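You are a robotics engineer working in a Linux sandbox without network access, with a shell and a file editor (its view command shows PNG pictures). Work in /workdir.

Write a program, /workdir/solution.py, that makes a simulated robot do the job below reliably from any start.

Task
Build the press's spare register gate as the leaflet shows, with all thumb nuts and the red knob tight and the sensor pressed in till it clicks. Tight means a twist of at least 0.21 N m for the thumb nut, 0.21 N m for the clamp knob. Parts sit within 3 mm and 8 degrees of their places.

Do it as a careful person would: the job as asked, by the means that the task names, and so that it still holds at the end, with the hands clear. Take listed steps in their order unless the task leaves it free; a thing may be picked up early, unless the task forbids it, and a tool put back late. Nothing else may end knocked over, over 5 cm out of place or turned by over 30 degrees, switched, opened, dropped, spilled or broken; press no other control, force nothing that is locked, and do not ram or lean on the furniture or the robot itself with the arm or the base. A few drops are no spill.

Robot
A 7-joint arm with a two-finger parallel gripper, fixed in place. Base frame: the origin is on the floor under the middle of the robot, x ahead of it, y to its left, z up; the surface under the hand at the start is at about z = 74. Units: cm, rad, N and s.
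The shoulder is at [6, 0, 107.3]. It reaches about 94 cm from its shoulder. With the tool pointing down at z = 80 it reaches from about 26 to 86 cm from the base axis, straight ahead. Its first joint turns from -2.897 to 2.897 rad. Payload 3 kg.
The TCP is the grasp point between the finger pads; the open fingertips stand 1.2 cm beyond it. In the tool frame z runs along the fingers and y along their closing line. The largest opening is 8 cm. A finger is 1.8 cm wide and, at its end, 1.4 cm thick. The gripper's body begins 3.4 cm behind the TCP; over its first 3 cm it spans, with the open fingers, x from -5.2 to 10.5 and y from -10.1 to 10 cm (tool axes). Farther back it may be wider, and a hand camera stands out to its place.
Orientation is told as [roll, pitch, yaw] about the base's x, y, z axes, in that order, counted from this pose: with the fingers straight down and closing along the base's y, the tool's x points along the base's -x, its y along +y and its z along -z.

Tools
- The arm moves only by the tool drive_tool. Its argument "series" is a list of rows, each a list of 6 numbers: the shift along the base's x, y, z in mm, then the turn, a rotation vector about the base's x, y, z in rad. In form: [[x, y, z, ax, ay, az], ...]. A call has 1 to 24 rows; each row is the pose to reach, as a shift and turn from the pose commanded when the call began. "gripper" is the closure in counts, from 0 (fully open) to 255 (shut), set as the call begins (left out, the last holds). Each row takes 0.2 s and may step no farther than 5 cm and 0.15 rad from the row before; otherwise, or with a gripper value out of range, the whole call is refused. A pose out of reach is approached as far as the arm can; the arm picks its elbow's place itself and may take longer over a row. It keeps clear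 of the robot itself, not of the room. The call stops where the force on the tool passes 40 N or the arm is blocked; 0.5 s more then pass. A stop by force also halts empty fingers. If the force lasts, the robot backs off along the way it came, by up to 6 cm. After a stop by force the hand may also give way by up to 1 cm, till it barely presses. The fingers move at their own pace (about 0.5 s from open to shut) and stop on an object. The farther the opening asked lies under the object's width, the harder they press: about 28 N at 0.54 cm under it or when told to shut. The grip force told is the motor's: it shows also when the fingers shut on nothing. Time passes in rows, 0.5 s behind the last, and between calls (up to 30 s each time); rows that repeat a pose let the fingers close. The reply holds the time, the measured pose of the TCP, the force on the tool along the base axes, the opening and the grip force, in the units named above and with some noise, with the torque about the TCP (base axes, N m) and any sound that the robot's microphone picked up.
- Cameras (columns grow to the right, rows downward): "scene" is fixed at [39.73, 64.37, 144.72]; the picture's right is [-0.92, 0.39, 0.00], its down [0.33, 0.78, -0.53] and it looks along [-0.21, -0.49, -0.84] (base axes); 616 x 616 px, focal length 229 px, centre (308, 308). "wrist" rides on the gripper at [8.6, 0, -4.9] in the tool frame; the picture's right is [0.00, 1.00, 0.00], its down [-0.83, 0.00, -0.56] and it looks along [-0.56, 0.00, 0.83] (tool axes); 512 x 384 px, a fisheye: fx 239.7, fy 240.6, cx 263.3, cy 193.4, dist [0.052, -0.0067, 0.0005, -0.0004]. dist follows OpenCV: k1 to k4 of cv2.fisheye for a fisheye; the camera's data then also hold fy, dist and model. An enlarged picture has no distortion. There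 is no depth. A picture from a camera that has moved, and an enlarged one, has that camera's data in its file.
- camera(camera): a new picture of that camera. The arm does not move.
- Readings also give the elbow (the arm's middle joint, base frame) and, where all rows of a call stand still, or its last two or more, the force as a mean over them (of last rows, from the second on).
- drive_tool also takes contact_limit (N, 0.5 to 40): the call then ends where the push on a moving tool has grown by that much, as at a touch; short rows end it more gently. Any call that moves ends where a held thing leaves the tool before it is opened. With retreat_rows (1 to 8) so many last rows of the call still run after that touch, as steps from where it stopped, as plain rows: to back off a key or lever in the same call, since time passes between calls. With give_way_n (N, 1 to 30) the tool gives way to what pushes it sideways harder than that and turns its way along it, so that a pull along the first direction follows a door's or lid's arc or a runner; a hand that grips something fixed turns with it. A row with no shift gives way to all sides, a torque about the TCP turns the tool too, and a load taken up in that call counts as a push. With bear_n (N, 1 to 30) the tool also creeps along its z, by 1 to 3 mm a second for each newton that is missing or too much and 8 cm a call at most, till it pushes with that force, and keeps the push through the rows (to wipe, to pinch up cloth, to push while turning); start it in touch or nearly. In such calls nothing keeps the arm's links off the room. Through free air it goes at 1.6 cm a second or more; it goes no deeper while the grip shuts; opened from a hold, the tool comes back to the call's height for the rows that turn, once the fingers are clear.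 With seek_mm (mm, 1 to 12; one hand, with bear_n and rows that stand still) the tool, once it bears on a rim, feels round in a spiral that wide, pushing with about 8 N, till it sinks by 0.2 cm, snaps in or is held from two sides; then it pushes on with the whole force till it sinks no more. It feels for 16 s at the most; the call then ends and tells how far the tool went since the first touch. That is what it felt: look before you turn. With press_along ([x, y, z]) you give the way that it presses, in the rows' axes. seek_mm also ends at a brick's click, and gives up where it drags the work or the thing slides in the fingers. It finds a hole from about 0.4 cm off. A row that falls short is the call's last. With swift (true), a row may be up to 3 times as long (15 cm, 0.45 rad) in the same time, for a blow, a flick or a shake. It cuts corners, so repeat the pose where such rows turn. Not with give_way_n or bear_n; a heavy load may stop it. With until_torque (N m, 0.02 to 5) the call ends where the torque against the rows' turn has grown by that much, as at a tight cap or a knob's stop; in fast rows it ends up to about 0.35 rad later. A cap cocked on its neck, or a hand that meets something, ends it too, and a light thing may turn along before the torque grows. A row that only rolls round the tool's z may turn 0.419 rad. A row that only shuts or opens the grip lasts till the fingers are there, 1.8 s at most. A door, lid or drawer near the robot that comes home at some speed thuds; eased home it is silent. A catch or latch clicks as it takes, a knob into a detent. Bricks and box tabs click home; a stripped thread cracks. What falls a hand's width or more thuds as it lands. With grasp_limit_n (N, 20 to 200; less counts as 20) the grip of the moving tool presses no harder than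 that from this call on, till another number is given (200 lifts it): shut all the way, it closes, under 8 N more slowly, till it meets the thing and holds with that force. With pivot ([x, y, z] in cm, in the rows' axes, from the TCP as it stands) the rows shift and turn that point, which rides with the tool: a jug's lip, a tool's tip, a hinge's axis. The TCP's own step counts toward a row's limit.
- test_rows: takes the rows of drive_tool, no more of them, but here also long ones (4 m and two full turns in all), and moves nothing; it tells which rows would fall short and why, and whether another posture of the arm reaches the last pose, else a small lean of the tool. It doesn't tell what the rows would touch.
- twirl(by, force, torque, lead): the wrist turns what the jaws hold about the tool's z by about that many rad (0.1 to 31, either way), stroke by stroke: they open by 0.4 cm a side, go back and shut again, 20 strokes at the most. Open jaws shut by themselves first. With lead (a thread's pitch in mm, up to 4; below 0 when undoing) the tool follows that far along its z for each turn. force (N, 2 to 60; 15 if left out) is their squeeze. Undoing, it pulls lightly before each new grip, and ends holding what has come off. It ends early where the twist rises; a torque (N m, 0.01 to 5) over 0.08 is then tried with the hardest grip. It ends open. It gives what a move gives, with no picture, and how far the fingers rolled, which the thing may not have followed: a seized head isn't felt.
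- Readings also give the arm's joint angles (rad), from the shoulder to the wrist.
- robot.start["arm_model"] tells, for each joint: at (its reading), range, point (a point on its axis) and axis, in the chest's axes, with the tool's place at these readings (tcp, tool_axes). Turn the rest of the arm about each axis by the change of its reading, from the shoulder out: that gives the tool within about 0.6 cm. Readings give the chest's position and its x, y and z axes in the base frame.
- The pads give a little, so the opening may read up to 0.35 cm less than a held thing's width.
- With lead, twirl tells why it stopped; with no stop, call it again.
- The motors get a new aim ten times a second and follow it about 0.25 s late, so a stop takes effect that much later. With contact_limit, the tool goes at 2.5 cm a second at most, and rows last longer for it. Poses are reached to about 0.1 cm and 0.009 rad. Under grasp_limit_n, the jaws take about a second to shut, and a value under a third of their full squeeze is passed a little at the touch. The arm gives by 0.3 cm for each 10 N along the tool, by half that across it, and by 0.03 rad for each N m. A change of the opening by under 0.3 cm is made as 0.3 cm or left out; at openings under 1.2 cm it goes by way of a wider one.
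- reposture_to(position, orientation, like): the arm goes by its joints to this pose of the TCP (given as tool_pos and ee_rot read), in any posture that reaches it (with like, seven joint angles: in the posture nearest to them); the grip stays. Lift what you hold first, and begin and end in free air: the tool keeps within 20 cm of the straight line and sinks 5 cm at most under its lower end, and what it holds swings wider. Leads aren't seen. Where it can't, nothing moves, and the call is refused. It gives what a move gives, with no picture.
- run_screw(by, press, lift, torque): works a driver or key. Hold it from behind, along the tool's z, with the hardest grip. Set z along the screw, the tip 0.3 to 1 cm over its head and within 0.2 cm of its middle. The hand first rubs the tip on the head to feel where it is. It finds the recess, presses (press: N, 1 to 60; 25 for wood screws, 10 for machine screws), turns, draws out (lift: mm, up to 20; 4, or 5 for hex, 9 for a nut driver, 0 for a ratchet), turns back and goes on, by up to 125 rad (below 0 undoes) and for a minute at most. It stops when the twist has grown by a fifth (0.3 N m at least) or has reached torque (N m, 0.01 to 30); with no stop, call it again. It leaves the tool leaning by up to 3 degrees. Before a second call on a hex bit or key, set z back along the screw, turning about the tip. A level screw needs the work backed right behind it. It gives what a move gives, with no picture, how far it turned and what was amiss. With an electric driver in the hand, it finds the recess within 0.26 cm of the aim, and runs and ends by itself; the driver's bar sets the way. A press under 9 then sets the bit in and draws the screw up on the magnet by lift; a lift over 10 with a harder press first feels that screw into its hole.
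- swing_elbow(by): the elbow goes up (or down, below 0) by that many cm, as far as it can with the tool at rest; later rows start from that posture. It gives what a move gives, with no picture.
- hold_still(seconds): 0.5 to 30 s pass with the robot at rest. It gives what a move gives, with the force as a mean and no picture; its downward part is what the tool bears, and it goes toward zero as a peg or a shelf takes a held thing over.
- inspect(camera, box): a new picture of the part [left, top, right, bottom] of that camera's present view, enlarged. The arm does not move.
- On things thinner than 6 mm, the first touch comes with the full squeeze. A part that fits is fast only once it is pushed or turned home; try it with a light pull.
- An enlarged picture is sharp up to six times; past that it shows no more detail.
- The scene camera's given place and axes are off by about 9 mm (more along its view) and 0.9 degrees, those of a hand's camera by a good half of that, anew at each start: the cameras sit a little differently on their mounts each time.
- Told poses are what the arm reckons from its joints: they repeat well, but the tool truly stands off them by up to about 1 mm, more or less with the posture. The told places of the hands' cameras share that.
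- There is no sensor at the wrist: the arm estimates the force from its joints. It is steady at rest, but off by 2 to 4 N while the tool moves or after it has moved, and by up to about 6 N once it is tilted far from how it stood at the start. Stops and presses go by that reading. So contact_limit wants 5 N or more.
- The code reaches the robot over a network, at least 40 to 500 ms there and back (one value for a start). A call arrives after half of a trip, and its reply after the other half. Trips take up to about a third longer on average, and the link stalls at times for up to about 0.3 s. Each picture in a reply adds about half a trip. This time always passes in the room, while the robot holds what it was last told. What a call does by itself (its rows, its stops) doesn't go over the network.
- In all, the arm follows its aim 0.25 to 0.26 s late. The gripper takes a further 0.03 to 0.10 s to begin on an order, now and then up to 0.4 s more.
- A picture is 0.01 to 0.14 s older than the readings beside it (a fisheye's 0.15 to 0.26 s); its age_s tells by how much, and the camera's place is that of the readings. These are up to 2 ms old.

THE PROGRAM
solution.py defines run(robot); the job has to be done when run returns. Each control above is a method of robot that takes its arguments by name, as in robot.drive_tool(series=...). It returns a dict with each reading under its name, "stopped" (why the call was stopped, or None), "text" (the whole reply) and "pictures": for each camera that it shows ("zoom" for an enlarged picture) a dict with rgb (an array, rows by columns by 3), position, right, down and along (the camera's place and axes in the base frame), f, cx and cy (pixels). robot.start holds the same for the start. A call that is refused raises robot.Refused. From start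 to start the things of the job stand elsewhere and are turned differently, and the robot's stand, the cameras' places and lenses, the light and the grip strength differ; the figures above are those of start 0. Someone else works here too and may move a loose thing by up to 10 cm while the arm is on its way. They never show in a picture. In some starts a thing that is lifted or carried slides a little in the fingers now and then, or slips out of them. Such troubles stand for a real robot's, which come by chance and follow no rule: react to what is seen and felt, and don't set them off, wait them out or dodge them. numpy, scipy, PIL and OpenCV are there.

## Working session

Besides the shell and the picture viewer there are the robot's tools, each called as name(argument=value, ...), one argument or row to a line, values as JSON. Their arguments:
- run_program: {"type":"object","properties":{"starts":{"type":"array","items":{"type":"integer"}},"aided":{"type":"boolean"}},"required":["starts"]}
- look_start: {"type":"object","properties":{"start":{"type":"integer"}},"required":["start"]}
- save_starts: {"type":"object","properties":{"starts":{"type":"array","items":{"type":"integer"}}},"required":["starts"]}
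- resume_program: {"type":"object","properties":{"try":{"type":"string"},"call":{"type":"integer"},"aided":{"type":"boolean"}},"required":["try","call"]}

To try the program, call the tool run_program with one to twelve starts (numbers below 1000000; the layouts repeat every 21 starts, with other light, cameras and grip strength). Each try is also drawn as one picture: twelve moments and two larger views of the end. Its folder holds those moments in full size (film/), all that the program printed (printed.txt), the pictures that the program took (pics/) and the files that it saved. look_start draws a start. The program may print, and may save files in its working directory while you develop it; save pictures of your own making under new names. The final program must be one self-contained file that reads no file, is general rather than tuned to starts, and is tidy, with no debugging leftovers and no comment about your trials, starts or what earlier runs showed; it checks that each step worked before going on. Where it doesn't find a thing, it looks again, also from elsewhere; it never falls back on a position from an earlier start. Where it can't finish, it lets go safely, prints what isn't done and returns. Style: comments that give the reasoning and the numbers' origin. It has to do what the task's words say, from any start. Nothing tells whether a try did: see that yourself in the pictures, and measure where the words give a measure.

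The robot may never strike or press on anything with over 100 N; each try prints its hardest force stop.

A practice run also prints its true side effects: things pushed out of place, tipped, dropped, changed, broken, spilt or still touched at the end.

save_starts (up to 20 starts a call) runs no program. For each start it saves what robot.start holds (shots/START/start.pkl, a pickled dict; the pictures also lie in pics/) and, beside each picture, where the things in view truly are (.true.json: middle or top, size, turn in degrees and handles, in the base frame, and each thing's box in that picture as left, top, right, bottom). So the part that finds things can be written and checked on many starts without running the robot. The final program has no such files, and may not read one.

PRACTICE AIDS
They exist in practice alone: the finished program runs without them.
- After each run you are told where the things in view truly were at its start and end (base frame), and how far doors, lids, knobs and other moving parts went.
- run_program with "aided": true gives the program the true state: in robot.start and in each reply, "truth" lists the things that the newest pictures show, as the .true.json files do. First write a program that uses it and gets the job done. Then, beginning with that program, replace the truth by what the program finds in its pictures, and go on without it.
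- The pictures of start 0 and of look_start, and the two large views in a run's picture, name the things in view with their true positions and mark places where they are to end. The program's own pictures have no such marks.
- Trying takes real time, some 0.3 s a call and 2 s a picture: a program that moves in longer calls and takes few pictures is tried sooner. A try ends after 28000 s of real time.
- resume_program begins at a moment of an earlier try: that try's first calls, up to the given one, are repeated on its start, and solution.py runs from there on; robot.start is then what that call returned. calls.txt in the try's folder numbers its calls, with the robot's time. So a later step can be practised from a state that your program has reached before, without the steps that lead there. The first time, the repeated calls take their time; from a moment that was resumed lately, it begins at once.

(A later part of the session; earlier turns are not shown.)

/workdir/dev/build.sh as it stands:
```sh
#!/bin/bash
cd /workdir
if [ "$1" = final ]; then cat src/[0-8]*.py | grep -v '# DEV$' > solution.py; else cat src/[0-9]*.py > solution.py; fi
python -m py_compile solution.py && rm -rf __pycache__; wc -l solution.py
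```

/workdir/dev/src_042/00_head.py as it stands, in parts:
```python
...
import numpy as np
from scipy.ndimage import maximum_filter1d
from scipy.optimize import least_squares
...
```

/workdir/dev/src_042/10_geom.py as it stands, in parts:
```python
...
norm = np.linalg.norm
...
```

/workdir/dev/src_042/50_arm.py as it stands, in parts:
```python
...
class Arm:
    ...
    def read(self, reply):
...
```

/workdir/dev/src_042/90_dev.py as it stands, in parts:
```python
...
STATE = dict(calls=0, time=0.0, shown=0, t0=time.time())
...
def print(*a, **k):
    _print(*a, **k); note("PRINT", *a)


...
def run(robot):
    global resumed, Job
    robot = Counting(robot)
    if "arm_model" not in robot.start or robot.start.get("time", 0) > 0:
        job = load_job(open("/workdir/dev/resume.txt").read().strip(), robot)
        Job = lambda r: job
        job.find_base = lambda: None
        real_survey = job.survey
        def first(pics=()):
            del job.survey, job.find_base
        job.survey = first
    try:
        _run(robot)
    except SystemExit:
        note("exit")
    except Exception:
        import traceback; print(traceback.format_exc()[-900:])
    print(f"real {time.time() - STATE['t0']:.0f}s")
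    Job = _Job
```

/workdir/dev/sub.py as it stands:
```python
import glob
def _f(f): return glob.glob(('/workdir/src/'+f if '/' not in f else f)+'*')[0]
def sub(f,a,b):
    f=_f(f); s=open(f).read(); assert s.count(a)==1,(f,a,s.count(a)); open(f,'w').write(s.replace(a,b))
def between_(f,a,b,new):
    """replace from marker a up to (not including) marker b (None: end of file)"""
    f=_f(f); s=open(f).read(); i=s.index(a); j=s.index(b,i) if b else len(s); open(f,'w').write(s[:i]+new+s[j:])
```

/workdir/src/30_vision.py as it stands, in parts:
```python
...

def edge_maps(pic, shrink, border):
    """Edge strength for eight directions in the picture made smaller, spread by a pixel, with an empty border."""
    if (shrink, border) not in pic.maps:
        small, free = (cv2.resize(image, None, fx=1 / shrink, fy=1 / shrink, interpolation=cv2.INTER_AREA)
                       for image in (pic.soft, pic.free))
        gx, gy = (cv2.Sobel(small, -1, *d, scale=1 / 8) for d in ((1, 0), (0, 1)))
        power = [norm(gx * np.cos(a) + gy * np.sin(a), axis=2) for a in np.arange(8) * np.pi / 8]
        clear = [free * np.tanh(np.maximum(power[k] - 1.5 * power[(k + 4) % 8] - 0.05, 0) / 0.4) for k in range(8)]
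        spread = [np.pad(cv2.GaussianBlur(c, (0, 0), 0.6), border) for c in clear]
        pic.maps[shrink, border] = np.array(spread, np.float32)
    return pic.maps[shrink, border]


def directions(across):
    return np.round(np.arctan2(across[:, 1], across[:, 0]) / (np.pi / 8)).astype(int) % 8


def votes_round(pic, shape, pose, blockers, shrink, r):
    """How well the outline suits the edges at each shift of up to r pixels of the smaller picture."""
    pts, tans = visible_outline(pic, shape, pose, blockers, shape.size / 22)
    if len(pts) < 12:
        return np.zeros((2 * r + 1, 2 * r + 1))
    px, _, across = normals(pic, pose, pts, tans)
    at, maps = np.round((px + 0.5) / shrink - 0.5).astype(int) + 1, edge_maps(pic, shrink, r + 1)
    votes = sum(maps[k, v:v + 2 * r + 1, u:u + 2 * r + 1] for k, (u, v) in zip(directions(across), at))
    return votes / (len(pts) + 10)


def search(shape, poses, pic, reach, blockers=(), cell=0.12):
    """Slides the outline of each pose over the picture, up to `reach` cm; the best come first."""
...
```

run_program(
  starts=[23,25,26,27,28,30,31,32,33,34,36,38],
)

```text
start 23: the program ran to its end; ended at 2476 s after 961 calls; force stops 0; side effects: none; picture: runs/043_start23/film.png
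truly, at the start (base frame, cm): drive roller middle [50.8, 60.5, 76.6], turned 4.0 degrees; pinch roller middle [50.4, 66.5, 76.6], turned 4.0 degrees; bridge bar middle [55.8, 52.5, 74.6], turned 0.0 degrees; head stop bar middle [59.6, 44.8, 74.7], turned -6.0 degrees; stop finger middle [66.7, 1.8, 76.6], turned -86.0 degrees; stop finger middle [67.1, -3.8, 76.6], turned -86.0 degrees; stop finger middle [67.4, -9.4, 76.6], turned -86.0 degrees; stop finger middle [67.8, -15.0, 76.6], turned -86.0 degrees; bearing block middle [39.1, 9.9, 76.2], turned -26.0 degrees; pinch spring middle [52.5, -15.2, 75.0], turned 171.0 degrees; bearing block middle [54.6, 2.9, 76.2], turned 12.0 degrees; pinch spring middle [81.0, -14.5, 75.0], turned -107.0 degrees; side guide middle [84.0, -2.7, 74.7], turned 175.0 degrees; jogger pad middle [40.1, 14.6, 75.1], turned -110.0 degrees; clamp knob middle [54.6, -3.5, 74.8], turned 157.0 degrees; sheet sensor middle [65.7, 6.1, 75.1], turned 166.0 degrees
truly, at the end (base frame, cm): drive roller middle [57.5, 24.9, 76.4], turned -90.0 degrees; pinch roller middle [57.5, 25.0, 78.8], turned -90.0 degrees; bridge bar middle [55.6, 25.1, 85.5], turned -90.0 degrees; head stop bar middle [64.2, 24.9, 76.7], turned -90.0 degrees; stop finger middle [64.2, 18.9, 78.0], turned -90.0 degrees; stop finger middle [64.2, 22.9, 78.0], turned -90.0 degrees; stop finger middle [64.2, 26.9, 78.0], turned -91.0 degrees; stop finger middle [64.2, 30.9, 78.0], turned -90.0 degrees; bearing block middle [57.5, 14.1, 81.6], turned 0.0 degrees; pinch spring middle [57.5, 36.0, 83.8], turned 126.0 degrees; bearing block middle [57.5, 35.9, 81.6], turned 0.0 degrees; pinch spring middle [57.5, 14.0, 83.8], turned -89.0 degrees; side guide middle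 [49.4, 13.7, 78.3], turned 90.0 degrees; jogger pad middle [49.4, 36.4, 78.7], turned -90.0 degrees; clamp knob middle [47.2, 13.6, 79.8], turned -131.0 degrees; sheet sensor middle [53.8, 25.1, 85.9], turned 33.0 degrees
left bar nut: the thumb nut lies badly in the hand
left spring: a move ended early (stopped in row 9: the held thing left the tool)
right bridge nut: the thumb nut slipped out of the hand
right bridge nut: the thumb nut lies badly in the hand
746 heard: snap
jogger pad: the jogger pad slipped out of the hand
side guide: the side guide is not where it was
The gate is built.
real 3175s

start 25: the program did not end by itself; ended at 49 s after 26 calls; force stops 0; side effects: none; picture: runs/043_start25/film.png
truly, at the start (base frame, cm): drive roller middle [12.3, 79.5, 76.6], turned 46.0 degrees; pinch roller middle [8.0, 83.6, 76.6], turned 46.0 degrees; bridge bar middle [16.0, 70.8, 74.6], turned 41.0 degrees; head stop bar middle [21.7, 63.9, 74.7], turned -126.0 degrees; stop finger middle [63.0, 48.2, 76.6], turned -45.0 degrees; stop finger middle [67.0, 44.2, 76.6], turned -45.0 degrees; stop finger middle [71.0, 40.3, 76.6], turned -45.0 degrees; stop finger middle [75.0, 36.3, 76.6], turned -45.0 degrees; bearing block middle [56.1, 23.6, 76.2], turned 34.0 degrees; pinch spring middle [52.6, 35.0, 75.0], turned -120.0 degrees; bearing block middle [55.6, 38.4, 76.2], turned -175.0 degrees; side guide middle [46.0, 27.4, 74.7], turned -22.0 degrees; jogger pad middle [28.3, 40.7, 75.1], turned -47.0 degrees; clamp knob middle [34.7, 36.1, 74.8], turned 161.0 degrees; sheet sensor middle [49.0, 18.4, 75.1], turned -112.0 degrees; thumb nut middle [53.3, 63.6, 74.8], turned -51.0 degrees
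truly, at the end (base frame, cm): drive roller middle [12.3, 79.5, 76.6], turned 46.0 degrees; pinch roller middle [8.0, 83.6, 76.6], turned 46.0 degrees; bridge bar middle [16.0, 70.8, 74.6], turned 41.0 degrees; head stop bar middle [21.7, 63.9, 74.7], turned -126.0 degrees; stop finger middle [63.0, 48.2, 76.6], turned -45.0 degrees; stop finger middle [67.0, 44.2, 76.6], turned -45.0 degrees; stop finger middle [71.0, 40.3, 76.6], turned -45.0 degrees; stop finger middle [75.0, 36.3, 76.6], turned -45.0 degrees; bearing block middle [56.1, 23.6, 76.2], turned 34.0 degrees; pinch spring middle [52.6, 35.0, 75.0], turned -120.0 degrees; bearing block middle [55.6, 38.4, 76.2], turned -175.0 degrees; pinch spring middle [79.3, 40.1, 75.0], turned 98.0 degrees; side guide middle [46.0, 27.4, 74.7], turned -22.0 degrees; jogger pad middle [28.3, 40.7, 75.1], turned -47.0 degrees; clamp knob middle [34.7, 36.1, 74.8], turned 161.0 degrees; sheet sensor middle [49.0, 18.4, 75.1], turned -112.0 degrees

start 26: the program ran to its end; ended at 1624 s after 762 calls; force stops 1, the hardest at 40 N; side effects: none; picture: runs/043_start26/film.png
truly, at the start (base frame, cm): drive roller middle [56.7, 60.2, 76.6], turned 0.0 degrees; pinch roller middle [56.7, 66.2, 76.6], turned 0.0 degrees; bridge bar middle [60.8, 52.5, 74.6], turned 0.0 degrees; head stop bar middle [58.6, 44.9, 74.7], turned -2.0 degrees; stop finger middle [74.8, 3.6, 76.6], turned -82.0 degrees; stop finger middle [75.6, -1.9, 76.6], turned -82.0 degrees; stop finger middle [76.3, -7.4, 76.6], turned -82.0 degrees; stop finger middle [77.1, -13.0, 76.6], turned -82.0 degrees; bearing block middle [59.8, -13.2, 76.2], turned -82.0 degrees; pinch spring middle [49.0, 1.3, 75.0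], turned 34.0 degrees; bearing block middle [64.7, 25.6, 76.8], turned 27.0 degrees; pinch spring middle [73.8, 27.1, 75.0], turned 53.0 degrees; side guide middle [43.6, 13.7, 74.7], turned -136.0 degrees; jogger pad middle [56.6, -1.8, 75.1], turned -60.0 degrees; clamp knob middle [44.6, -8.9, 74.8], turned 69.0 degrees; sheet sensor middle [44.7, -16.7, 75.1], turned 35.0 degrees
truly, at the end (base frame, cm): drive roller middle [62.5, 25.1, 76.4], turned -90.0 degrees; pinch roller middle [62.5, 25.0, 78.8], turned -90.0 degrees; bridge bar middle [60.5, 24.9, 85.5], turned -90.0 degrees; head stop bar middle [69.2, 25.0, 76.7], turned -90.0 degrees; stop finger middle [69.3, 19.0, 78.0], turned -90.0 degrees; stop finger middle [69.3, 23.0, 78.0], turned -90.0 degrees; stop finger middle [69.2, 27.0, 78.0], turned -90.0 degrees; stop finger middle [69.2, 31.0, 78.0], turned -90.0 degrees; bearing block middle [62.4, 14.1, 81.6], turned -90.0 degrees; pinch spring middle [62.3, 36.0, 83.8], turned 48.0 degrees; bearing block middle [62.4, 35.9, 81.6], turned 0.0 degrees; pinch spring middle [62.4, 14.0, 83.8], turned -22.0 degrees; side guide middle [54.5, 13.5, 78.3], turned 90.0 degrees; jogger pad middle [54.4, 36.4, 78.7], turned -90.0 degrees; clamp knob middle [52.2, 13.6, 79.8], turned 103.0 degrees; sheet sensor middle [58.7, 24.9, 85.9], turned -103.0 degrees
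right block: a move ended early (stopped in row 6: the held thing left the tool)
625 heard: snap
The gate is built.
real 2391s

start 27: the program ran to its end; ended at 2053 s after 874 calls; force stops 0; side effects: none; picture: runs/043_start27/film.png
truly, at the start (base frame, cm): drive roller middle [83.4, 4.2, 76.6], turned -38.0 degrees; pinch roller middle [87.0, 9.0, 76.6], turned -38.0 degrees; bridge bar middle [76.6, -2.3, 74.6], turned -45.0 degrees; head stop bar middle [69.1, -4.8, 74.7], turned -47.0 degrees; stop finger middle [46.6, -44.5, 76.6], turned -126.0 degrees; stop finger middle [43.3, -49.0, 76.6], turned -126.0 degrees; stop finger middle [39.9, -53.5, 76.6], turned -126.0 degrees; stop finger middle [36.6, -58.1, 76.6], turned -126.0 degrees; bearing block middle [23.3, -37.2, 76.2], turned -171.0 degrees; pinch spring middle [42.2, -11.4, 75.0], turned -172.0 degrees; bearing block middle [58.8, -40.3, 76.2], turned 39.0 degrees; pinch spring middle [29.5, -43.6, 75.0], turned -154.0 degrees; side guide middle [37.7, -23.8, 74.7], turned -47.0 degrees; jogger pad middle [15.6, -40.9, 75.1], turned 128.0 degrees; clamp knob middle [36.1, -35.7, 74.8], turned 117.0 degrees; sheet sensor middle [49.7, -61.4, 75.1], turned -53.0 degrees
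truly, at the end (base frame, cm): drive roller middle [58.4, -22.9, 76.4], turned -135.0 degrees; pinch roller middle [58.4, -23.0, 78.8], turned -135.0 degrees; bridge bar middle [56.8, -21.6, 85.5], turned -135.0 degrees; head stop bar middle [63.2, -27.7, 76.7], turned 45.0 degrees; stop finger middle [61.7, -29.2, 78.0], turned -135.0 degrees; stop finger middle [58.9, -32.0, 78.0], turned -135.0 degrees; stop finger middle [64.6, -26.4, 78.0], turned -135.0 degrees; stop finger middle [67.4, -23.5, 78.0], turned -135.0 degrees; bearing block middle [66.0, -15.3, 81.6], turned 135.0 degrees; pinch spring middle [50.5, -30.7, 83.8], turned -142.0 degrees; bearing block middle [50.6, -30.7, 81.6], turned -45.0 degrees; pinch spring middle [66.0, -15.2, 83.8], turned 146.0 degrees; side guide middle [44.6, -25.3, 78.3], turned -135.0 degrees; jogger pad middle [60.7, -9.3, 78.7], turned 45.0 degrees; clamp knob middle [43.0, -23.8, 79.8], turned 154.0 degrees; sheet sensor middle [55.5, -20.3, 85.9], turned -156.0 degrees
drive roller: the drive roller slipped out of the hand
left bridge nut: a move ended early (stopped in row 3: the held thing left the tool)
683 heard: snap
The gate is built.
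real 2605s

start 28: the program ran to its end; ended at 1798 s after 867 calls; force stops 2, the hardest at 40 N; side effects: none; picture: runs/043_start28/film.png
truly, at the start (base frame, cm): drive roller middle [3.5, 76.3, 76.6], turned 36.0 degrees; pinch roller middle [-0.1, 81.1, 76.6], turned 36.0 degrees; bridge bar middle [5.4, 65.9, 74.6], turned 45.0 degrees; head stop bar middle [7.5, 57.0, 74.7], turned 49.0 degrees; stop finger middle [49.3, 40.7, 76.6], turned -41.0 degrees; stop finger middle [53.5, 37.0, 76.6], turned -41.0 degrees; stop finger middle [57.8, 33.3, 76.6], turned -41.0 degrees; stop finger middle [62.0, 29.6, 76.6], turned -41.0 degrees; bearing block middle [59.8, 40.4, 76.2], turned -48.0 degrees; pinch spring middle [48.7, 19.3, 75.0], turned -162.0 degrees; bearing block middle [32.0, 26.4, 76.2], turned -5.0 degrees; pinch spring middle [56.5, 17.1, 75.0], turned -42.0 degrees; side guide middle [31.2, 18.7, 74.7], turned 14.0 degrees; jogger pad middle [39.5, 11.0, 75.1], turned -26.0 degrees; clamp knob middle [18.2, 29.7, 74.8], turned -6.0 degrees; sheet sensor middle [71.3, 40.2, 75.1], turned 125.0 degrees
truly, at the end (base frame, cm): drive roller middle [26.6, 47.7, 76.4], turned 135.0 degrees; pinch roller middle [26.5, 47.8, 78.8], turned 135.0 degrees; bridge bar middle [25.1, 46.2, 85.5], turned -45.0 degrees; head stop bar middle [31.2, 52.5, 76.7], turned -45.0 degrees; stop finger middle [32.7, 51.1, 78.0], turned -45.0 degrees; stop finger middle [35.5, 48.2, 78.0], turned -45.0 degrees; stop finger middle [29.9, 53.9, 78.0], turned -45.0 degrees; stop finger middle [27.0, 56.7, 78.0], turned -45.0 degrees; bearing block middle [18.8, 55.4, 81.6], turned -45.0 degrees; pinch spring middle [34.4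, 40.1, 83.8], turned -132.0 degrees; bearing block middle [34.2, 40.1, 81.6], turned 45.0 degrees; pinch spring middle [18.8, 55.4, 83.8], turned 11.0 degrees; side guide middle [28.9, 33.9, 78.3], turned -45.0 degrees; jogger pad middle [12.7, 50.0, 78.7], turned -45.0 degrees; clamp knob middle [27.3, 32.4, 79.8], turned 44.0 degrees; sheet sensor middle [23.9, 45.0, 85.9], turned -68.0 degrees
633 heard: snap
The gate is built.
real 2471s

start 30: the program ran to its end; ended at 2018 s after 854 calls; force stops 3, the hardest at 40 N; side effects: none; picture: runs/043_start30/film.png
truly, at the start (base frame, cm): drive roller middle [5.5, 71.3, 76.6], turned 37.0 degrees; pinch roller middle [1.9, 76.1, 76.6], turned 37.0 degrees; bridge bar middle [11.9, 65.4, 74.6], turned 45.0 degrees; head stop bar middle [20.4, 62.1, 74.7], turned 50.0 degrees; stop finger middle [52.6, 33.3, 76.6], turned -42.0 degrees; stop finger middle [56.8, 29.5, 76.6], turned -42.0 degrees; stop finger middle [61.0, 25.8, 76.6], turned -42.0 degrees; stop finger middle [65.2, 22.1, 76.6], turned -42.0 degrees; bearing block middle [29.0, 44.9, 76.8], turned -171.0 degrees; pinch spring middle [22.3, 26.6, 75.0], turned -4.0 degrees; bearing block middle [49.5, 8.3, 76.2], turned -163.0 degrees; pinch spring middle [40.8, 9.1, 75.0], turned 121.0 degrees; side guide middle [36.0, 25.6, 74.7], turned -30.0 degrees; jogger pad middle [42.3, 23.1, 75.1], turned 111.0 degrees; clamp knob middle [46.2, 50.5, 74.8], turned -12.0 degrees; sheet sensor middle [60.4, 38.8, 75.1], turned 133.0 degrees
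truly, at the end (base frame, cm): drive roller middle [30.1, 44.2, 76.4], turned -45.0 degrees; pinch roller middle [30.1, 44.2, 78.8], turned -45.0 degrees; bridge bar middle [28.7, 42.8, 85.5], turned -45.0 degrees; head stop bar middle [34.8, 49.0, 76.7], turned 135.0 degrees; stop finger middle [36.3, 47.5, 78.0], turned -45.0 degrees; stop finger middle [33.5, 50.4, 78.0], turned -45.0 degrees; stop finger middle [30.6, 53.2, 78.0], turned -45.0 degrees; stop finger middle [39.1, 44.7, 78.0], turned -45.0 degrees; bearing block middle [22.3, 51.8, 81.6], turned -135.0 degrees; pinch spring middle [37.8, 36.5, 83.8], turned 56.0 degrees; bearing block middle [37.8, 36.5, 81.6], turned -135.0 degrees; pinch spring middle [22.3, 51.8, 83.8], turned 61.0 degrees; side guide middle [32.3, 30.4, 78.3], turned -45.0 degrees; jogger pad middle [16.3, 46.6, 78.7], turned 135.0 degrees; clamp knob middle [30.8, 28.8, 79.8], turned -33.0 degrees; sheet sensor middle [27.5, 41.5, 85.9], turned -68.0 degrees
682 heard: snap
The gate is built.
real 2624s

start 31: the program ran to its end; ended at 1728 s after 802 calls; force stops 2, the hardest at 40 N; side effects: none; picture: runs/043_start31/film.png
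truly, at the start (base frame, cm): drive roller middle [16.4, 73.4, 76.6], turned 45.0 degrees; pinch roller middle [12.2, 77.7, 76.6], turned 45.0 degrees; bridge bar middle [17.4, 64.0, 74.6], turned 46.0 degrees; head stop bar middle [17.9, 53.6, 74.7], turned 41.0 degrees; stop finger middle [63.1, 28.6, 76.6], turned -49.0 degrees; stop finger middle [66.8, 24.4, 76.6], turned -49.0 degrees; stop finger middle [70.4, 20.2, 76.6], turned -49.0 degrees; bearing block middle [63.8, 37.6, 76.2], turned -72.0 degrees; bearing block middle [69.9, 32.0, 76.2], turned -58.0 degrees; pinch spring middle [57.6, 39.7, 75.0], turned 98.0 degrees; side guide middle [44.1, 15.8, 74.7], turned 45.0 degrees; jogger pad middle [53.9, 18.5, 75.1], turned -94.0 degrees; clamp knob middle [56.8, 3.6, 74.8], turned 164.0 degrees; sheet sensor middle [41.7, 9.2, 75.1], turned 174.0 degrees; thumb nut middle [52.7, 46.5, 74.8], turned -37.0 degrees; thumb nut middle [51.1, 11.9, 74.8], turned -126.0 degrees
truly, at the end (base frame, cm): drive roller middle [37.1, 44.2, 76.4], turned -45.0 degrees; pinch roller middle [37.1, 44.2, 78.8], turned -45.0 degrees; bridge bar middle [35.8, 42.7, 85.5], turned -45.0 degrees; head stop bar middle [41.9, 49.0, 76.7], turned 135.0 degrees; stop finger middle [46.1, 44.8, 78.0], turned -45.0 degrees; stop finger middle [43.3, 47.6, 78.0], turned -45.0 degrees; stop finger middle [40.5, 50.4, 78.0], turned -45.0 degrees; stop finger middle [37.6, 53.2, 78.0], turned -45.0 degrees; bearing block middle [29.4, 51.9, 81.6], turned -45.0 degrees; pinch spring middle [44.9, 36.5, 83.8], turned -109.0 degrees; bearing block middle [44.8, 36.5, 81.6], turned 135.0 degrees; pinch spring middle [29.4, 51.9, 83.8], turned 82.0 degrees; side guide middle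 [39.5, 30.5, 78.3], turned -45.0 degrees; jogger pad middle [23.4, 46.5, 78.7], turned -45.0 degrees; clamp knob middle [37.9, 28.8, 79.8], turned -157.0 degrees; sheet sensor middle [34.5, 41.4, 85.9], turned -51.0 degrees
sheet sensor: the sheet sensor is not where it was
656 heard: snap
The gate is built.
real 2374s

start 32: the program ran to its end; ended at 1706 s after 820 calls; force stops 2, the hardest at 40 N; side effects: none; picture: runs/043_start32/film.png
truly, at the start (base frame, cm): drive roller middle [-1.6, 72.5, 76.6], turned 48.0 degrees; pinch roller middle [-6.1, 76.5, 76.6], turned 48.0 degrees; bridge bar middle [7.9, 70.5, 74.6], turned 45.0 degrees; head stop bar middle [10.4, 60.1, 74.7], turned -124.0 degrees; stop finger middle [53.9, 42.4, 76.6], turned -45.0 degrees; stop finger middle [57.8, 38.5, 76.6], turned -45.0 degrees; stop finger middle [61.8, 34.5, 76.6], turned -45.0 degrees; stop finger middle [65.8, 30.5, 76.6], turned -45.0 degrees; bearing block middle [50.4, 49.0, 76.2], turned 151.0 degrees; pinch spring middle [16.1, 38.5, 75.0], turned -11.0 degrees; bearing block middle [42.1, 54.0, 76.2], turned -54.0 degrees; pinch spring middle [68.3, 34.9, 75.0], turned 76.0 degrees; side guide middle [33.6, 26.6, 74.7], turned 63.0 degrees; jogger pad middle [48.7, 8.0, 75.1], turned 55.0 degrees; clamp knob middle [70.9, 40.9, 74.8], turned 106.0 degrees; sheet sensor middle [41.5, 31.6, 75.1], turned -138.0 degrees
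truly, at the end (base frame, cm): drive roller middle [30.0, 51.3, 76.4], turned -45.0 degrees; pinch roller middle [30.0, 51.3, 78.8], turned -45.0 degrees; bridge bar middle [28.7, 49.8, 85.5], turned -45.0 degrees; head stop bar middle [34.8, 56.1, 76.7], turned 135.0 degrees; stop finger middle [30.6, 60.3, 78.0], turned -45.0 degrees; stop finger middle [36.2, 54.6, 78.0], turned -45.0 degrees; stop finger middle [39.1, 51.8, 78.0], turned -45.0 degrees; stop finger middle [33.4, 57.5, 78.0], turned -45.0 degrees; bearing block middle [22.4, 58.9, 81.6], turned -135.0 degrees; pinch spring middle [37.8, 43.7, 83.8], turned -26.0 degrees; bearing block middle [37.8, 43.6, 81.6], turned -135.0 degrees; pinch spring middle [22.3, 59.0, 83.8], turned 150.0 degrees; side guide middle [32.4, 37.5, 78.3], turned -45.0 degrees; jogger pad middle [16.3, 53.6, 78.7], turned -45.0 degrees; clamp knob middle [30.8, 35.9, 79.8], turned 129.0 degrees; sheet sensor middle [27.4, 48.5, 85.9], turned -12.0 degrees
641 heard: snap
The gate is built.
real 2335s

start 33: the program ran to its end; ended at 1693 s after 765 calls; force stops 0; side effects: none; picture: runs/043_start33/film.png
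truly, at the start (base frame, cm): drive roller middle [11.4, 70.1, 76.6], turned 42.0 degrees; pinch roller middle [7.3, 74.5, 76.6], turned 42.0 degrees; bridge bar middle [15.7, 62.9, 74.6], turned 43.0 degrees; head stop bar middle [18.2, 52.2, 74.7], turned 44.0 degrees; stop finger middle [61.0, 35.4, 76.6], turned -45.0 degrees; stop finger middle [64.9, 31.4, 76.6], turned -45.0 degrees; stop finger middle [68.9, 27.4, 76.6], turned -45.0 degrees; stop finger middle [72.8, 23.5, 76.6], turned -45.0 degrees; bearing block middle [80.5, 38.1, 76.2], turned 41.0 degrees; pinch spring middle [49.6, 8.5, 75.0], turned -172.0 degrees; bearing block middle [52.2, 29.1, 76.2], turned -170.0 degrees; pinch spring middle [42.6, 55.7, 75.0], turned 37.0 degrees; side guide middle [41.1, 16.8, 74.7], turned 55.0 degrees; jogger pad middle [62.4, 12.5, 75.1], turned -104.0 degrees; clamp knob middle [53.5, 5.2, 74.8], turned 114.0 degrees; sheet sensor middle [46.9, 22.9, 75.1], turned 52.0 degrees
truly, at the end (base frame, cm): drive roller middle [37.1, 44.2, 76.4], turned -45.0 degrees; pinch roller middle [37.2, 44.2, 78.8], turned -45.0 degrees; bridge bar middle [35.8, 42.7, 85.5], turned -45.0 degrees; head stop bar middle [41.8, 49.0, 76.7], turned 135.0 degrees; stop finger middle [46.1, 44.8, 78.0], turned -45.0 degrees; stop finger middle [43.3, 47.5, 78.0], turned -45.0 degrees; stop finger middle [40.5, 50.4, 78.0], turned -45.0 degrees; stop finger middle [37.7, 53.2, 78.0], turned -45.0 degrees; bearing block middle [44.8, 36.4, 81.6], turned -45.0 degrees; pinch spring middle [29.4, 51.9, 83.8], turned -127.0 degrees; bearing block middle [29.4, 51.9, 81.6], turned 135.0 degrees; pinch spring middle [44.8, 36.4, 83.8], turned -39.0 degrees; side guide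 middle [39.4, 30.3, 78.3], turned -44.0 degrees; jogger pad middle [23.4, 46.5, 78.7], turned -45.0 degrees; clamp knob middle [37.9, 28.8, 79.8], turned 138.0 degrees; sheet sensor middle [34.5, 41.4, 85.9], turned -69.0 degrees
left block: the bearing block slipped out of the hand
622 heard: snap
The gate is built.
real 2315s

start 34: the program ran to its end; ended at 2102 s after 849 calls; force stops 2, the hardest at 40 N; side effects: none; picture: runs/043_start34/film.png
truly, at the start (base frame, cm): drive roller middle [56.2, 62.2, 76.6], turned -1.0 degrees; pinch roller middle [56.3, 68.2, 76.6], turned -1.0 degrees; bridge bar middle [48.0, 54.0, 74.6], turned -4.0 degrees; head stop bar middle [51.5, 45.3, 74.7], turned 5.0 degrees; stop finger middle [63.0, 0.9, 76.6], turned -91.0 degrees; stop finger middle [62.9, -4.7, 76.6], turned -91.0 degrees; stop finger middle [62.7, -10.3, 76.6], turned -91.0 degrees; stop finger middle [62.6, -15.9, 76.6], turned -91.0 degrees; bearing block middle [43.4, 6.8, 76.2], turned 50.0 degrees; pinch spring middle [50.0, 5.5, 75.0], turned -130.0 degrees; bearing block middle [49.0, -12.9, 76.2], turned -59.0 degrees; pinch spring middle [39.4, 3.0, 75.0], turned 17.0 degrees; side guide middle [34.6, 9.6, 74.7], turned 141.0 degrees; jogger pad middle [41.5, -12.7, 75.1], turned 115.0 degrees; clamp knob middle [69.2, -5.5, 74.8], turned 79.0 degrees; sheet sensor middle [63.0, 18.9, 75.1], turned -83.0 degrees
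truly, at the end (base frame, cm): drive roller middle [52.6, 25.0, 76.4], turned -90.0 degrees; pinch roller middle [52.5, 25.0, 78.8], turned -90.0 degrees; bridge bar middle [50.5, 24.9, 85.5], turned -90.0 degrees; head stop bar middle [59.2, 25.0, 76.7], turned -90.0 degrees; stop finger middle [59.2, 18.9, 78.0], turned -90.0 degrees; stop finger middle [59.2, 22.9, 78.0], turned -90.0 degrees; stop finger middle [59.2, 30.9, 78.0], turned -90.0 degrees; stop finger middle [59.2, 26.9, 78.0], turned -90.0 degrees; bearing block middle [52.6, 14.1, 81.6], turned 90.0 degrees; pinch spring middle [52.5, 35.9, 83.8], turned -129.0 degrees; bearing block middle [52.5, 35.9, 81.6], turned -90.0 degrees; pinch spring middle [52.6, 14.0, 83.8], turned 77.0 degrees; side guide middle [44.5, 13.6, 78.3], turned -90.0 degrees; jogger pad middle [44.4, 36.4, 78.7], turned 90.0 degrees; clamp knob middle [42.2, 13.6, 79.8], turned 115.0 degrees; sheet sensor middle [48.7, 24.9, 85.9], turned -151.0 degrees
stop finger 4: no way was found to take the stop finger
700 heard: snap
The gate is built.
real 3022s

start 36: the program ran to its end; ended at 1956 s after 799 calls; force stops 5, the hardest at 40 N; side effects: none; picture: runs/043_start36/film.png
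truly, at the start (base frame, cm): drive roller middle [49.2, 57.3, 76.6], turned -6.0 degrees; pinch roller middle [49.7, 63.2, 76.6], turned -6.0 degrees; bridge bar middle [50.0, 48.6, 74.6], turned 1.0 degrees; head stop bar middle [54.4, 40.1, 74.7], turned -8.0 degrees; stop finger middle [63.2, -1.1, 76.6], turned -94.0 degrees; stop finger middle [62.7, -6.6, 76.6], turned -94.0 degrees; stop finger middle [62.3, -12.2, 76.6], turned -94.0 degrees; stop finger middle [61.9, -17.8, 76.6], turned -94.0 degrees; bearing block middle [72.9, -3.8, 76.2], turned -57.0 degrees; pinch spring middle [71.2, -10.0, 75.0], turned 101.0 degrees; bearing block middle [49.1, -1.4, 76.2], turned 163.0 degrees; pinch spring middle [41.9, -8.9, 75.0], turned -37.0 degrees; side guide middle [36.3, -3.5, 74.7], turned -23.0 degrees; jogger pad middle [37.3, -23.8, 75.1], turned 154.0 degrees; clamp knob middle [50.1, -8.4, 74.8], turned -52.0 degrees; sheet sensor middle [80.8, -24.1, 75.1], turned 97.0 degrees
truly, at the end (base frame, cm): drive roller middle [52.5, 20.0, 76.4], turned -90.0 degrees; pinch roller middle [52.5, 20.0, 78.8], turned -90.0 degrees; bridge bar middle [50.4, 19.9, 85.5], turned -90.0 degrees; head stop bar middle [59.1, 19.9, 76.7], turned -90.0 degrees; stop finger middle [59.1, 17.9, 78.0], turned -90.0 degrees; stop finger middle [59.1, 13.9, 78.0], turned -90.0 degrees; stop finger middle [59.2, 21.9, 78.0], turned -90.0 degrees; stop finger middle [59.1, 25.9, 78.0], turned -90.0 degrees; bearing block middle [52.5, 9.1, 81.6], turned 90.0 degrees; pinch spring middle [52.4, 30.9, 83.8], turned 116.0 degrees; bearing block middle [52.4, 30.9, 81.6], turned 180.0 degrees; pinch spring middle [52.5, 9.0, 83.8], turned 68.0 degrees; side guide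 middle [44.4, 8.6, 78.3], turned -90.0 degrees; jogger pad middle [44.4, 31.4, 78.7], turned 90.0 degrees; clamp knob middle [42.2, 8.6, 79.8], turned -32.0 degrees; sheet sensor middle [48.6, 19.9, 85.9], turned -29.0 degrees
612 heard: snap
The gate is built.
real 2452s

start 38: the program ran to its end; ended at 1891 s after 780 calls; force stops 0; side effects: none; picture: runs/043_start38/film.png
truly, at the start (base frame, cm): drive roller middle [-1.3, 77.9, 76.6], turned 41.0 degrees; pinch roller middle [-5.2, 82.5, 76.6], turned 41.0 degrees; bridge bar middle [5.9, 73.0, 74.6], turned 45.0 degrees; head stop bar middle [13.8, 69.4, 74.7], turned 50.0 degrees; stop finger middle [50.6, 45.1, 76.6], turned -46.0 degrees; stop finger middle [54.6, 41.0, 76.6], turned -46.0 degrees; stop finger middle [58.5, 37.0, 76.6], turned -46.0 degrees; stop finger middle [62.4, 33.0, 76.6], turned -46.0 degrees; bearing block middle [48.1, 30.2, 76.2], turned -18.0 degrees; pinch spring middle [69.6, 43.4, 75.0], turned 91.0 degrees; bearing block middle [48.5, 53.0, 76.2], turned 27.0 degrees; pinch spring middle [40.3, 60.2, 75.0], turned -80.0 degrees; side guide middle [48.4, 20.1, 74.7], turned -119.0 degrees; jogger pad middle [31.4, 31.2, 75.1], turned -153.0 degrees; clamp knob middle [19.4, 37.9, 74.8], turned -84.0 degrees; sheet sensor middle [40.2, 36.4, 75.1], turned 66.0 degrees
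truly, at the end (base frame, cm): drive roller middle [26.5, 54.8, 76.4], turned -45.0 degrees; pinch roller middle [26.6, 54.8, 78.8], turned -45.0 degrees; bridge bar middle [25.1, 53.3, 85.5], turned -45.0 degrees; head stop bar middle [31.3, 59.5, 76.7], turned -45.0 degrees; stop finger middle [35.6, 55.3, 78.0], turned -45.0 degrees; stop finger middle [32.8, 58.1, 78.0], turned -45.0 degrees; stop finger middle [29.9, 60.9, 78.0], turned -45.0 degrees; stop finger middle [27.1, 63.8, 78.0], turned -45.0 degrees; bearing block middle [34.2, 47.0, 81.6], turned 45.0 degrees; pinch spring middle [18.7, 62.4, 83.8], turned 121.0 degrees; bearing block middle [18.8, 62.4, 81.6], turned 45.0 degrees; pinch spring middle [34.1, 47.0, 83.8], turned -19.0 degrees; side guide middle [28.9, 41.1, 78.3], turned -45.0 degrees; jogger pad middle [12.7, 57.1, 78.7], turned 135.0 degrees; clamp knob middle [27.3, 39.5, 79.8], turned -93.0 degrees; sheet sensor middle [23.8, 52.0, 85.9], turned -83.0 degrees
624 heard: snap
The gate is built.
real 2409s
```

```bash
cd /workdir; ls -la --time-style=full-iso runs/043_start25 | head -30; cat runs/043_start25/printed.txt | tail -20; tail -25 runs/043_start25/log.txt | cut -c1-200; tail -5 runs/043_start25/calls.txt; nproc; free -g; cat /sys/fs/cgroup/memory.max /sys/fs/cgroup/memory.events /sys/fs/cgroup/memory.peak 2>/dev/null
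```

```text
total 1056
drwxr-xr-x   4 agent agent   4096 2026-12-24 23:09:13.103752114 +0000 .
drwxr-xr-x 101 agent agent   4096 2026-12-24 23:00:11.967732336 +0000 ..
-rw-r--r--   1 agent agent    494 1970-01-01 00:00:00.000000000 +0000 calls.txt
drwxr-xr-x   2 agent agent   4096 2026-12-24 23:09:12.891752106 +0000 film
-rw-r--r--   1 agent agent 930315 1970-01-01 00:00:00.000000000 +0000 film.png
-rw-r--r--   1 agent agent    944 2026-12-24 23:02:47.890198191 +0000 log.txt
drwxr-xr-x   2 agent agent   4096 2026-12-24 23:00:19.865228724 +0000 pics
-rw-r--r--   1 agent agent      0 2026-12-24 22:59:20.385365550 +0000 printed.txt
-rw-r--r--   1 agent agent 122754 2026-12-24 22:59:19.999768792 +0000 solution.py
[12 24s] calibrated [ 0.481 -0.253 -0.656] [40.506 54.901 73.912] 0.371 6
[26 48s] found leaflet [20.24   9.151  0.577] [ 0.866 -0.     0.499] 0.886
[26 48s] found rack [  8.512 -28.889   0.092] [0.    0.001 1.   ] 0.991
[26 48s] found drive roller [-2.777 37.456  2.489] [-1.  0. -0.] 0.794
[26 48s] found pinch roller [-2.881 43.476  2.482] [-1.  0. -0.] 0.827
[26 48s] found bridge bar [-6.148 30.738  0.069] [ 0.001 -0.002  1.   ] 0.934
[26 48s] found head stop bar [-7.06  19.844  0.062] [-0.  0.  1.] 0.823
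[26 48s] found side guide [-15.377 -23.16    0.035] [0. 0. 1.] 0.815
[26 48s] found jogger pad [-18.652  -1.268   0.042] [ 0. -0.  1.] 0.789
[26 48s] found sheet sensor [-17.156 -30.5     1.148] [-1. -0.  0.] 0.65
[26 48s] found clamp knob [-17.375  -9.023   0.03 ] [-0. -0.  1.] 0.753
[26 48s] found pinch spring [ 17.123 -37.722   0.087] [0. 0. 1.] 0.957
[26 48s] found pinch spring [ -5.385 -22.489   0.049] [-0.  0.  1.] 0.731
22 42.6 s inspect
23 45.1 s drive_tool
24 45.5 s inspect
25 48.1 s drive_tool
26 48.5 s inspect
2
               total        used        free      shared  buff/cache   available
Mem:               3           0           3           0           0           3
Swap:              0           0           0
```

```bash
cd /workdir && for s in 26 28 30 31 32 34 36; do echo "-- $s"; grep -h -B1 -A1 "STOP.*40 N" runs/043_start$s/log.txt | grep -v STOP | cut -c1-120; done
```

```text
-- 26
[135 313s]   stroke 1.801  [ 1.1 -1.9  3.2] -0.2 2.72 0.006
[137 318s]   stroke 1.609 adings are from after the stop); th [ 2.5 -2.2  1.6] -0.23 2.72 0
-- 28
[800 1678s]   stroke 0.002 the commanded pose now lies on the  [-0.2  2.9 -0.5] 0.22 3.06 0.19
[808 1692s]   stroke 0.002 adings are from after the stop); th [ 0.1  2.1 -0.1] -0.11 3.51 0.136
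--
[842 1750s]   stroke 0.901  [ 2.4 -0.8 -0.1] 0.36 3.1 0.038
[844 1753s]   stroke 0.003 adings are from after the stop); th [1.5 2.4 3.4] 0.2 3.06 0.02
-- 30
[816 1943s]   stroke 0.003 the commanded pose now lies on the  [ 1.6 -3.7 -0.4] -0.05 3.12 0.01
[818 1947s]   stroke 0.368 adings are from after the stop); th [-0.1 -2.5  2.1] 0.03 3.07 0.01
--
[831 1971s]   stroke 1.392  [ 1.8 -3.9  0. ] 0.47 3.07 0.003
[833 1974s]   stroke 0.004 adings are from after the stop); th [-0.1 -3.   1.6] -0.1 4.15 0
[835 1978s]   stroke 0.197 the commanded pose now lies on the  [-1.7 -3.4  1.4] -0.24 3.07 0
[837 1981s]   stroke 0.117 adings are from after the stop); th [-0.4 -1.9  0.4] 0.05 3.12 0
-- 31
[577 1236s]   stroke 0.382 the commanded pose now lies on the  [ 0.  -1.1 -0.2] -0.02 2.65 0.087
[579 1239s]   stroke 0.315 adings are from after the stop); th [ 1.2 -0.6 -1.4] 0.09 2.67 0.079
--
[785 1694s]   stroke 0.082 torque grew by the amount asked; th [-0.9 -1.5 -1.7] 0.22 3.09 0.043
[787 1697s]   stroke 0.263 adings are from after the stop); th [ 1.  -0.7 -2.3] 0.15 3.09 0.042
-- 32
[691 1466s] set down None [ 0.019  0.011  0.053  0.002 -0.002 -0.003]
[693 1470s] plan clamp knob 0.97 [48.413 21.525 74.751] pitch 0.0 False
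--
[791 1653s]   stroke 0.209 the commanded pose now lies on the  [-2.9 -0.8  1.8] -0.04 3.1 0.001
[793 1656s]   stroke 0.264 adings are from after the stop); th [-2.1 -2.2  2.8] 0.35 3.05 0
-- 34
[627 1614s] sits right bridge nut 0.766 0.724 [0.006 0.025 0.31 ] [-0.003 -0.002  0.   ] 
[628 1616s]   stroke 0.003 adings are from after the stop); th [-0.5  0.1  0.7] -0.01 3.74 0.31
--
[834 2070s]   stroke 0.004 the commanded pose now lies on the  [-3.2  0.2  2.8] 0.09 3.1 0
[836 2074s]   stroke 0.108 adings are from after the stop); th [-2.   1.3  0.5] -0.16 3.08 0
-- 36
[132 342s] sits left bar nut 0.796 0.796 [-0.     0.019  0.036] [-0.002 -0.002 -0.   ] 
[133 346s]   stroke 1.213 adings are from after the stop); th [-1.7  1.6  0.7] 0.17 2.73 0.036
--
[612 1528s] PRINT 612 heard: snap
[612 1533s] pressed 23 [ 0.     0.017  0.164 -0.001  0.001 -0.   ] [-2.9 -0.1  2.2] ['heard: snap']
--
[774 1900s]   stroke 0.115 the commanded pose now lies on the  [-4.6  1.  -0.2] -0.25 3.09 0
[776 1904s]   stroke 0.219 adings are from after the stop); th [-1.7  0.  -0.5] 0.06 3.11 0
[778 1908s]   stroke 0.414 adings are from after the stop); th [-1.5  0.   0.4] -0.15 3.11 0
--
[782 1916s]   stroke 0.272 the commanded pose now lies on the  [-3.4  1.6  1.1] -0.33 3.11 0
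[784 1920s]   stroke 0.256 adings are from after the stop); th [-2.7 -0.3  0.7] 0.13 3.09 0
```

```bash
cd /workdir && cat > dev/t50.py <<'EOF'
import re, glob, sys, collections
for run in sys.argv[1:]:
    rows = []
    per = collections.defaultdict(list)
    for f in sorted(glob.glob(f'runs/{run}_*/log.txt')):
        seat = None; cur = []
        for l in open(f):
            m = re.search(r'===== (.*?) real', l)
            if m: seat = m.group(1); cur = []
            m = re.search(r'stroke ([\d.]+) (.*?)\[.*\] (\S+) (\S+) (\S+)$', l)
            if m:
                k = 'T' if 'torque' in m.group(2) else 'F' if 'after the stop' in m.group(2) else 'C' if m.group(2).strip() else '-'
                cur.append((k, float(m.group(1)), float(m.group(5))))
            if '  tight' in l:
                per['knob' if 'knob' in seat else 'nut'].append(cur)
                if run == '043' and 'knob' in seat or any(k in 'CF' and h > 0.15 for k, r, h in cur):
                    print(f[5:16], seat[:12], ' '.join(f"{k}{r:.1f}" + (f"@{h:.2f}" if h > 0.15 else '') for k, r, h in cur), '|', l.split('tight')[1].strip())
                cur = []
    for k, v in per.items():
        print(run, k, len(v), 'strokes', sum(map(len, v)) / len(v), collections.Counter(x[0] for c in v for x in c))
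EOF
python dev/t50.py 035 043; cat dev/t39.py; dmesg 2>/dev/null | tail -3
```

```text
035 nut 32 strokes 6.9375 Counter({'-': 115, 'T': 100, 'F': 7})
035 knob 8 strokes 7.125 Counter({'T': 32, '-': 21, 'F': 4})
043_start23 right bridge C0.0@0.19 T2.8 -3.0 C0.0 T0.3 C0.0 T0.8 C1.1 C0.0 C0.4 -3.0 C1.1 C1.1 | 1 0.077 49.004 3.0
043_start23 clamp knob C0.0@0.67 C0.0@0.67 C0.0@0.61 C0.0@0.61 C0.0@0.58 C0.0@0.58 C0.0 T0.6 T0.3 T0.4 -1.4 C0.6 C1.3 C0.6 C0.0 C0.7 C0.7 | 1 0.058 47.423 1.4
043_start26 clamp knob C0.0@0.63 T0.6 C0.0 T0.1 T0.3 T1.5 -1.5 | 1 0.021 41.648 1.5
043_start27 clamp knob C0.0@0.55 C0.0@0.49 C0.0@0.43 C0.0@0.26 C0.0@0.23 C0.0@0.23 C0.0 C0.0 T0.5 T0.1 T0.2 C0.2 -0.9 T0.9 -0.9 C0.0 -0.9 C0.7 | 1 0.043 47.813 0.9
043_start28 right bar nu C0.0@0.80 C0.0@0.69 C0.0@0.30 C0.0@0.22 C0.0 T0.9 -1.1 T1.0 -1.1 T0.5 -1.1 -1.1 -1.1 -1.1 -1.1 -1.1 -1.1 | 1 0.085 54.551 1.1
043_start28 right bridge C0.0@0.79 T2.1 T0.5 T0.1 C2.9 -3.0 C0.3 -3.0 | 1 0.076 46.051 3.0
043_start28 clamp knob C0.0@0.65 C0.0@0.63 C0.0@0.63 C0.0@0.61 C0.0@0.58 C0.0@0.51 C0.0@0.49 C0.0@0.26 C0.0@0.19 F0.0 C0.0 C0.0 T0.4 C0.0 T0.0 T0.5 C0.0 -0.9 F0.0 C0.3 -0.9 T0.6 C0.0 -0.9 | 1 0.024 50.353 0.9
043_start30 left bar nut C0.0@0.34 T1.1 T0.1 T0.2 -1.8 -1.8 -1.8 -1.8 | 1 0.037 45.87 1.8
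043_start30 clamp knob C0.0@0.49 C0.0 C0.0 C0.0 F0.4 T0.3 T0.3 T0.4 -1.4 -1.4 F0.0 C0.2 F0.1 C0.2 C0.6 | 1 0.043 47.299 1.4
043_start31 clamp knob C0.0@0.24 C0.0@0.15 T0.8 T0.3 T0.2 T0.5 C0.0 T0.0 T0.1 F0.3 T0.5 | 1 0.053 42.372 1.4
043_start32 clamp knob C0.0@0.61 C0.0@0.30 C0.0 T0.2 T0.2 C0.1 T0.3 C0.3 C0.2 C0.3 C0.2 F0.3 C0.1 C0.4 C0.0 C0.1 C0.7 C0.2 C0.4 | 1 0.051 47.546 1.4
043_start33 clamp knob T0.8 T0.0 T0.3 T1.1 -1.4 C0.0 T0.1 | 1 0.018 41.864 1.4
043_start34 left bar nut C0.0@0.22 T0.5 T0.9 -1.8 -1.8 T0.9 C0.7 -1.8 C0.7 -1.8 | 1 0.057 49.304 1.8
043_start34 right bar nu C0.0@0.54 C0.0@0.42 T0.4 T0.9 T0.4 -1.2 C0.0 -1.2 -1.2 -1.2 -1.2 | 1 0.062 46.722 1.2
043_start34 right bridge C0.0@0.74 F0.0@0.31 T2.4 -3.0 T0.4 T1.5 C0.0 C0.3 C1.0 -3.0 -3.0 | 1 0.066 49.434 3.0
043_start34 clamp knob C0.0@0.60 C0.0@0.20 C0.0 T1.0 T0.1 T0.1 -1.5 C0.0 C0.4 -1.5 C0.0 F0.1 | 1 0.068 44.596 1.5
043_start36 right bar nu C0.0@0.36 T0.9 T0.1 T0.4 -1.1 C0.2 -1.1 -1.1 -1.1 -1.1 | 1 0.064 44.829 1.1
043_start36 left bridge  C0.0@0.50 T2.6@0.50 C0.2 T1.3 T1.3 T0.3 -3.0 -3.0 | 1 0.009 45.752 3.0
043_start36 right bridge C0.0@0.29 T2.1 T0.3 C1.6 T0.7 C0.2 C0.8 C0.3 -3.0 | 1 0.06 43.255 3.0
043_start36 clamp knob C0.0@0.67 C0.0@0.64 C0.0@0.61 C0.0@0.50 C0.0@0.40 C0.0@0.34 C0.0@0.29 C0.0@0.25 C0.0@0.20 C0.0@0.17 T0.9 T0.1 T0.2 -1.4 C0.0 -1.4 C0.1 F0.2 F0.4 C0.2 C0.3 F0.3 C0.6 | 1 0.048 50.289 1.4
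043_start38 clamp knob C0.0@0.64 C0.0@0.64 T0.3 T0.7 T0.3 C0.9 C0.0 C0.1 C0.1 C0.6 C0.7 C0.6 C0.5 C0.1 C0.6 -1.4 | 1 0.06 46.429 1.4
043 nut 44 strokes 8.727272727272727 Counter({'T': 138, '-': 136, 'C': 106, 'F': 4})
043 knob 11 strokes 15.363636363636363 Counter({'C': 100, 'T': 42, '-': 16, 'F': 11})
# replay first surveys with the present code and compare with the recorded first checkpoint
exec(open('/workdir/dev/t36.py').read().split("if __name__=='__main__':\n  for run")[0])
from multiprocessing import Pool
def one(run):
    t0=time.time(); S,V,pics,mis=replay(run); S.discover(V)
    old=load_job(sorted(glob.glob(f'runs/{run}/state*.pkl'))[0],None).scene
    off=inv(S.base.pose); out=[]
    for t in S.things:
        d=min([norm(apply(off,t.middle)-apply(inv(old.base.pose),o.middle)) for o in old.of(t.kind)],default=99)
        if d>0.4: out.append(f'{t.kind.name} {d:.1f}')
    return f"{run} n {len(S.things)}/{len(old.things)} missing {[k.name for k in COUNTS if S.missing(k)]} {out} {time.time()-t0:.0f}s"
if __name__=='__main__':
    with Pool(2) as P:
        for l in P.imap(one,sys.argv[1:]): print(l,flush=True)
```

```bash
cd /workdir && python - <<'EOF'
exec(open('dev/sub.py').read())
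between_('30','def edge_maps(','def directions(', '''def edge_maps(pic, shrink, border):
    """Edge strength (0 to 255) for eight directions in the picture made smaller, with an empty border."""
    if shrink not in pic.maps:
        small, free = (cv2.resize(image, None, fx=1 / shrink, fy=1 / shrink, interpolation=cv2.INTER_AREA)
                       for image in (pic.soft, pic.free))
        gx, gy = (cv2.Sobel(small, -1, *d, scale=1 / 8) for d in ((1, 0), (0, 1)))
        power = [norm(gx * np.cos(a) + gy * np.sin(a), axis=2) for a in np.arange(8) * np.pi / 8]
        clear = [free * np.tanh(np.maximum(power[k] - 1.5 * power[(k + 4) % 8] - 0.05, 0) / 0.4) for k in range(8)]
        pic.maps[shrink] = 0, np.array([255 * cv2.GaussianBlur(c, (0, 0), 0.6) + 0.5 for c in clear], np.uint8)
    widest, maps = pic.maps[shrink]
    if border >= widest:                # only the one with the widest border is kept, to spare memory
        more = (border + 1 - widest,) * 2
        widest, maps = pic.maps[shrink] = border + 1, np.pad(maps, ((0, 0), more, more))
    return maps[:, widest - border:border - widest, widest - border:border - widest]


''')
sub('30','''    votes = sum(maps[k, v:v + 2 * r + 1, u:u + 2 * r + 1] for k, (u, v) in zip(directions(across), at))
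    return votes / (len(pts) + 10)
''','''    windows = sliding_window_view(maps, (2 * r + 1, 2 * r + 1), (1, 2))
    return windows[directions(across), at[:, 1], at[:, 0]].sum(0, np.float32) / (len(pts) + 10)
''')
sub('00','''from scipy.ndimage''','''from numpy.lib.stride_tricks import sliding_window_view
from scipy.ndimage''')
sub('90','''    print(f"real {time.time() - STATE['t0']:.0f}s")''','''    import resource
    print(f"real {time.time() - STATE['t0']:.0f}s, cpu {time.process_time():.0f}s, {resource.getrusage(0).ru_maxrss // 1024} MB")''')
EOF
dev/build.sh; python dev/t51.py 043_start25; grep -n "votes" src/*.py | grep -v "^src/30" 
```

```text
2361 solution.py
imports 98 MB peak 98 now 1 s
replay 224 MB peak 204 now 7 s
leaflet 257 MB peak 243 now 8 s
rack 269 MB peak 256 now 12 s
drive roller 269 MB peak 256 now 14 s
pinch roller 275 MB peak 262 now 15 s
bridge bar 275 MB peak 262 now 18 s
head stop bar 281 MB peak 268 now 20 s
side guide 281 MB peak 268 now 21 s
jogger pad 281 MB peak 268 now 22 s
sheet sensor 281 MB peak 268 now 23 s
clamp knob 281 MB peak 268 now 23 s
pinch spring 281 MB peak 268 now 24 s
bearing block 281 MB peak 268 now 25 s
thumb nut 281 MB peak 268 now 26 s
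end 281 MB peak 250 now 28 s
[] [0, 0, 0, 0, 0, 0, 0, 0, 0, 0, 0, 0, 0] (512, 512, 3)
```

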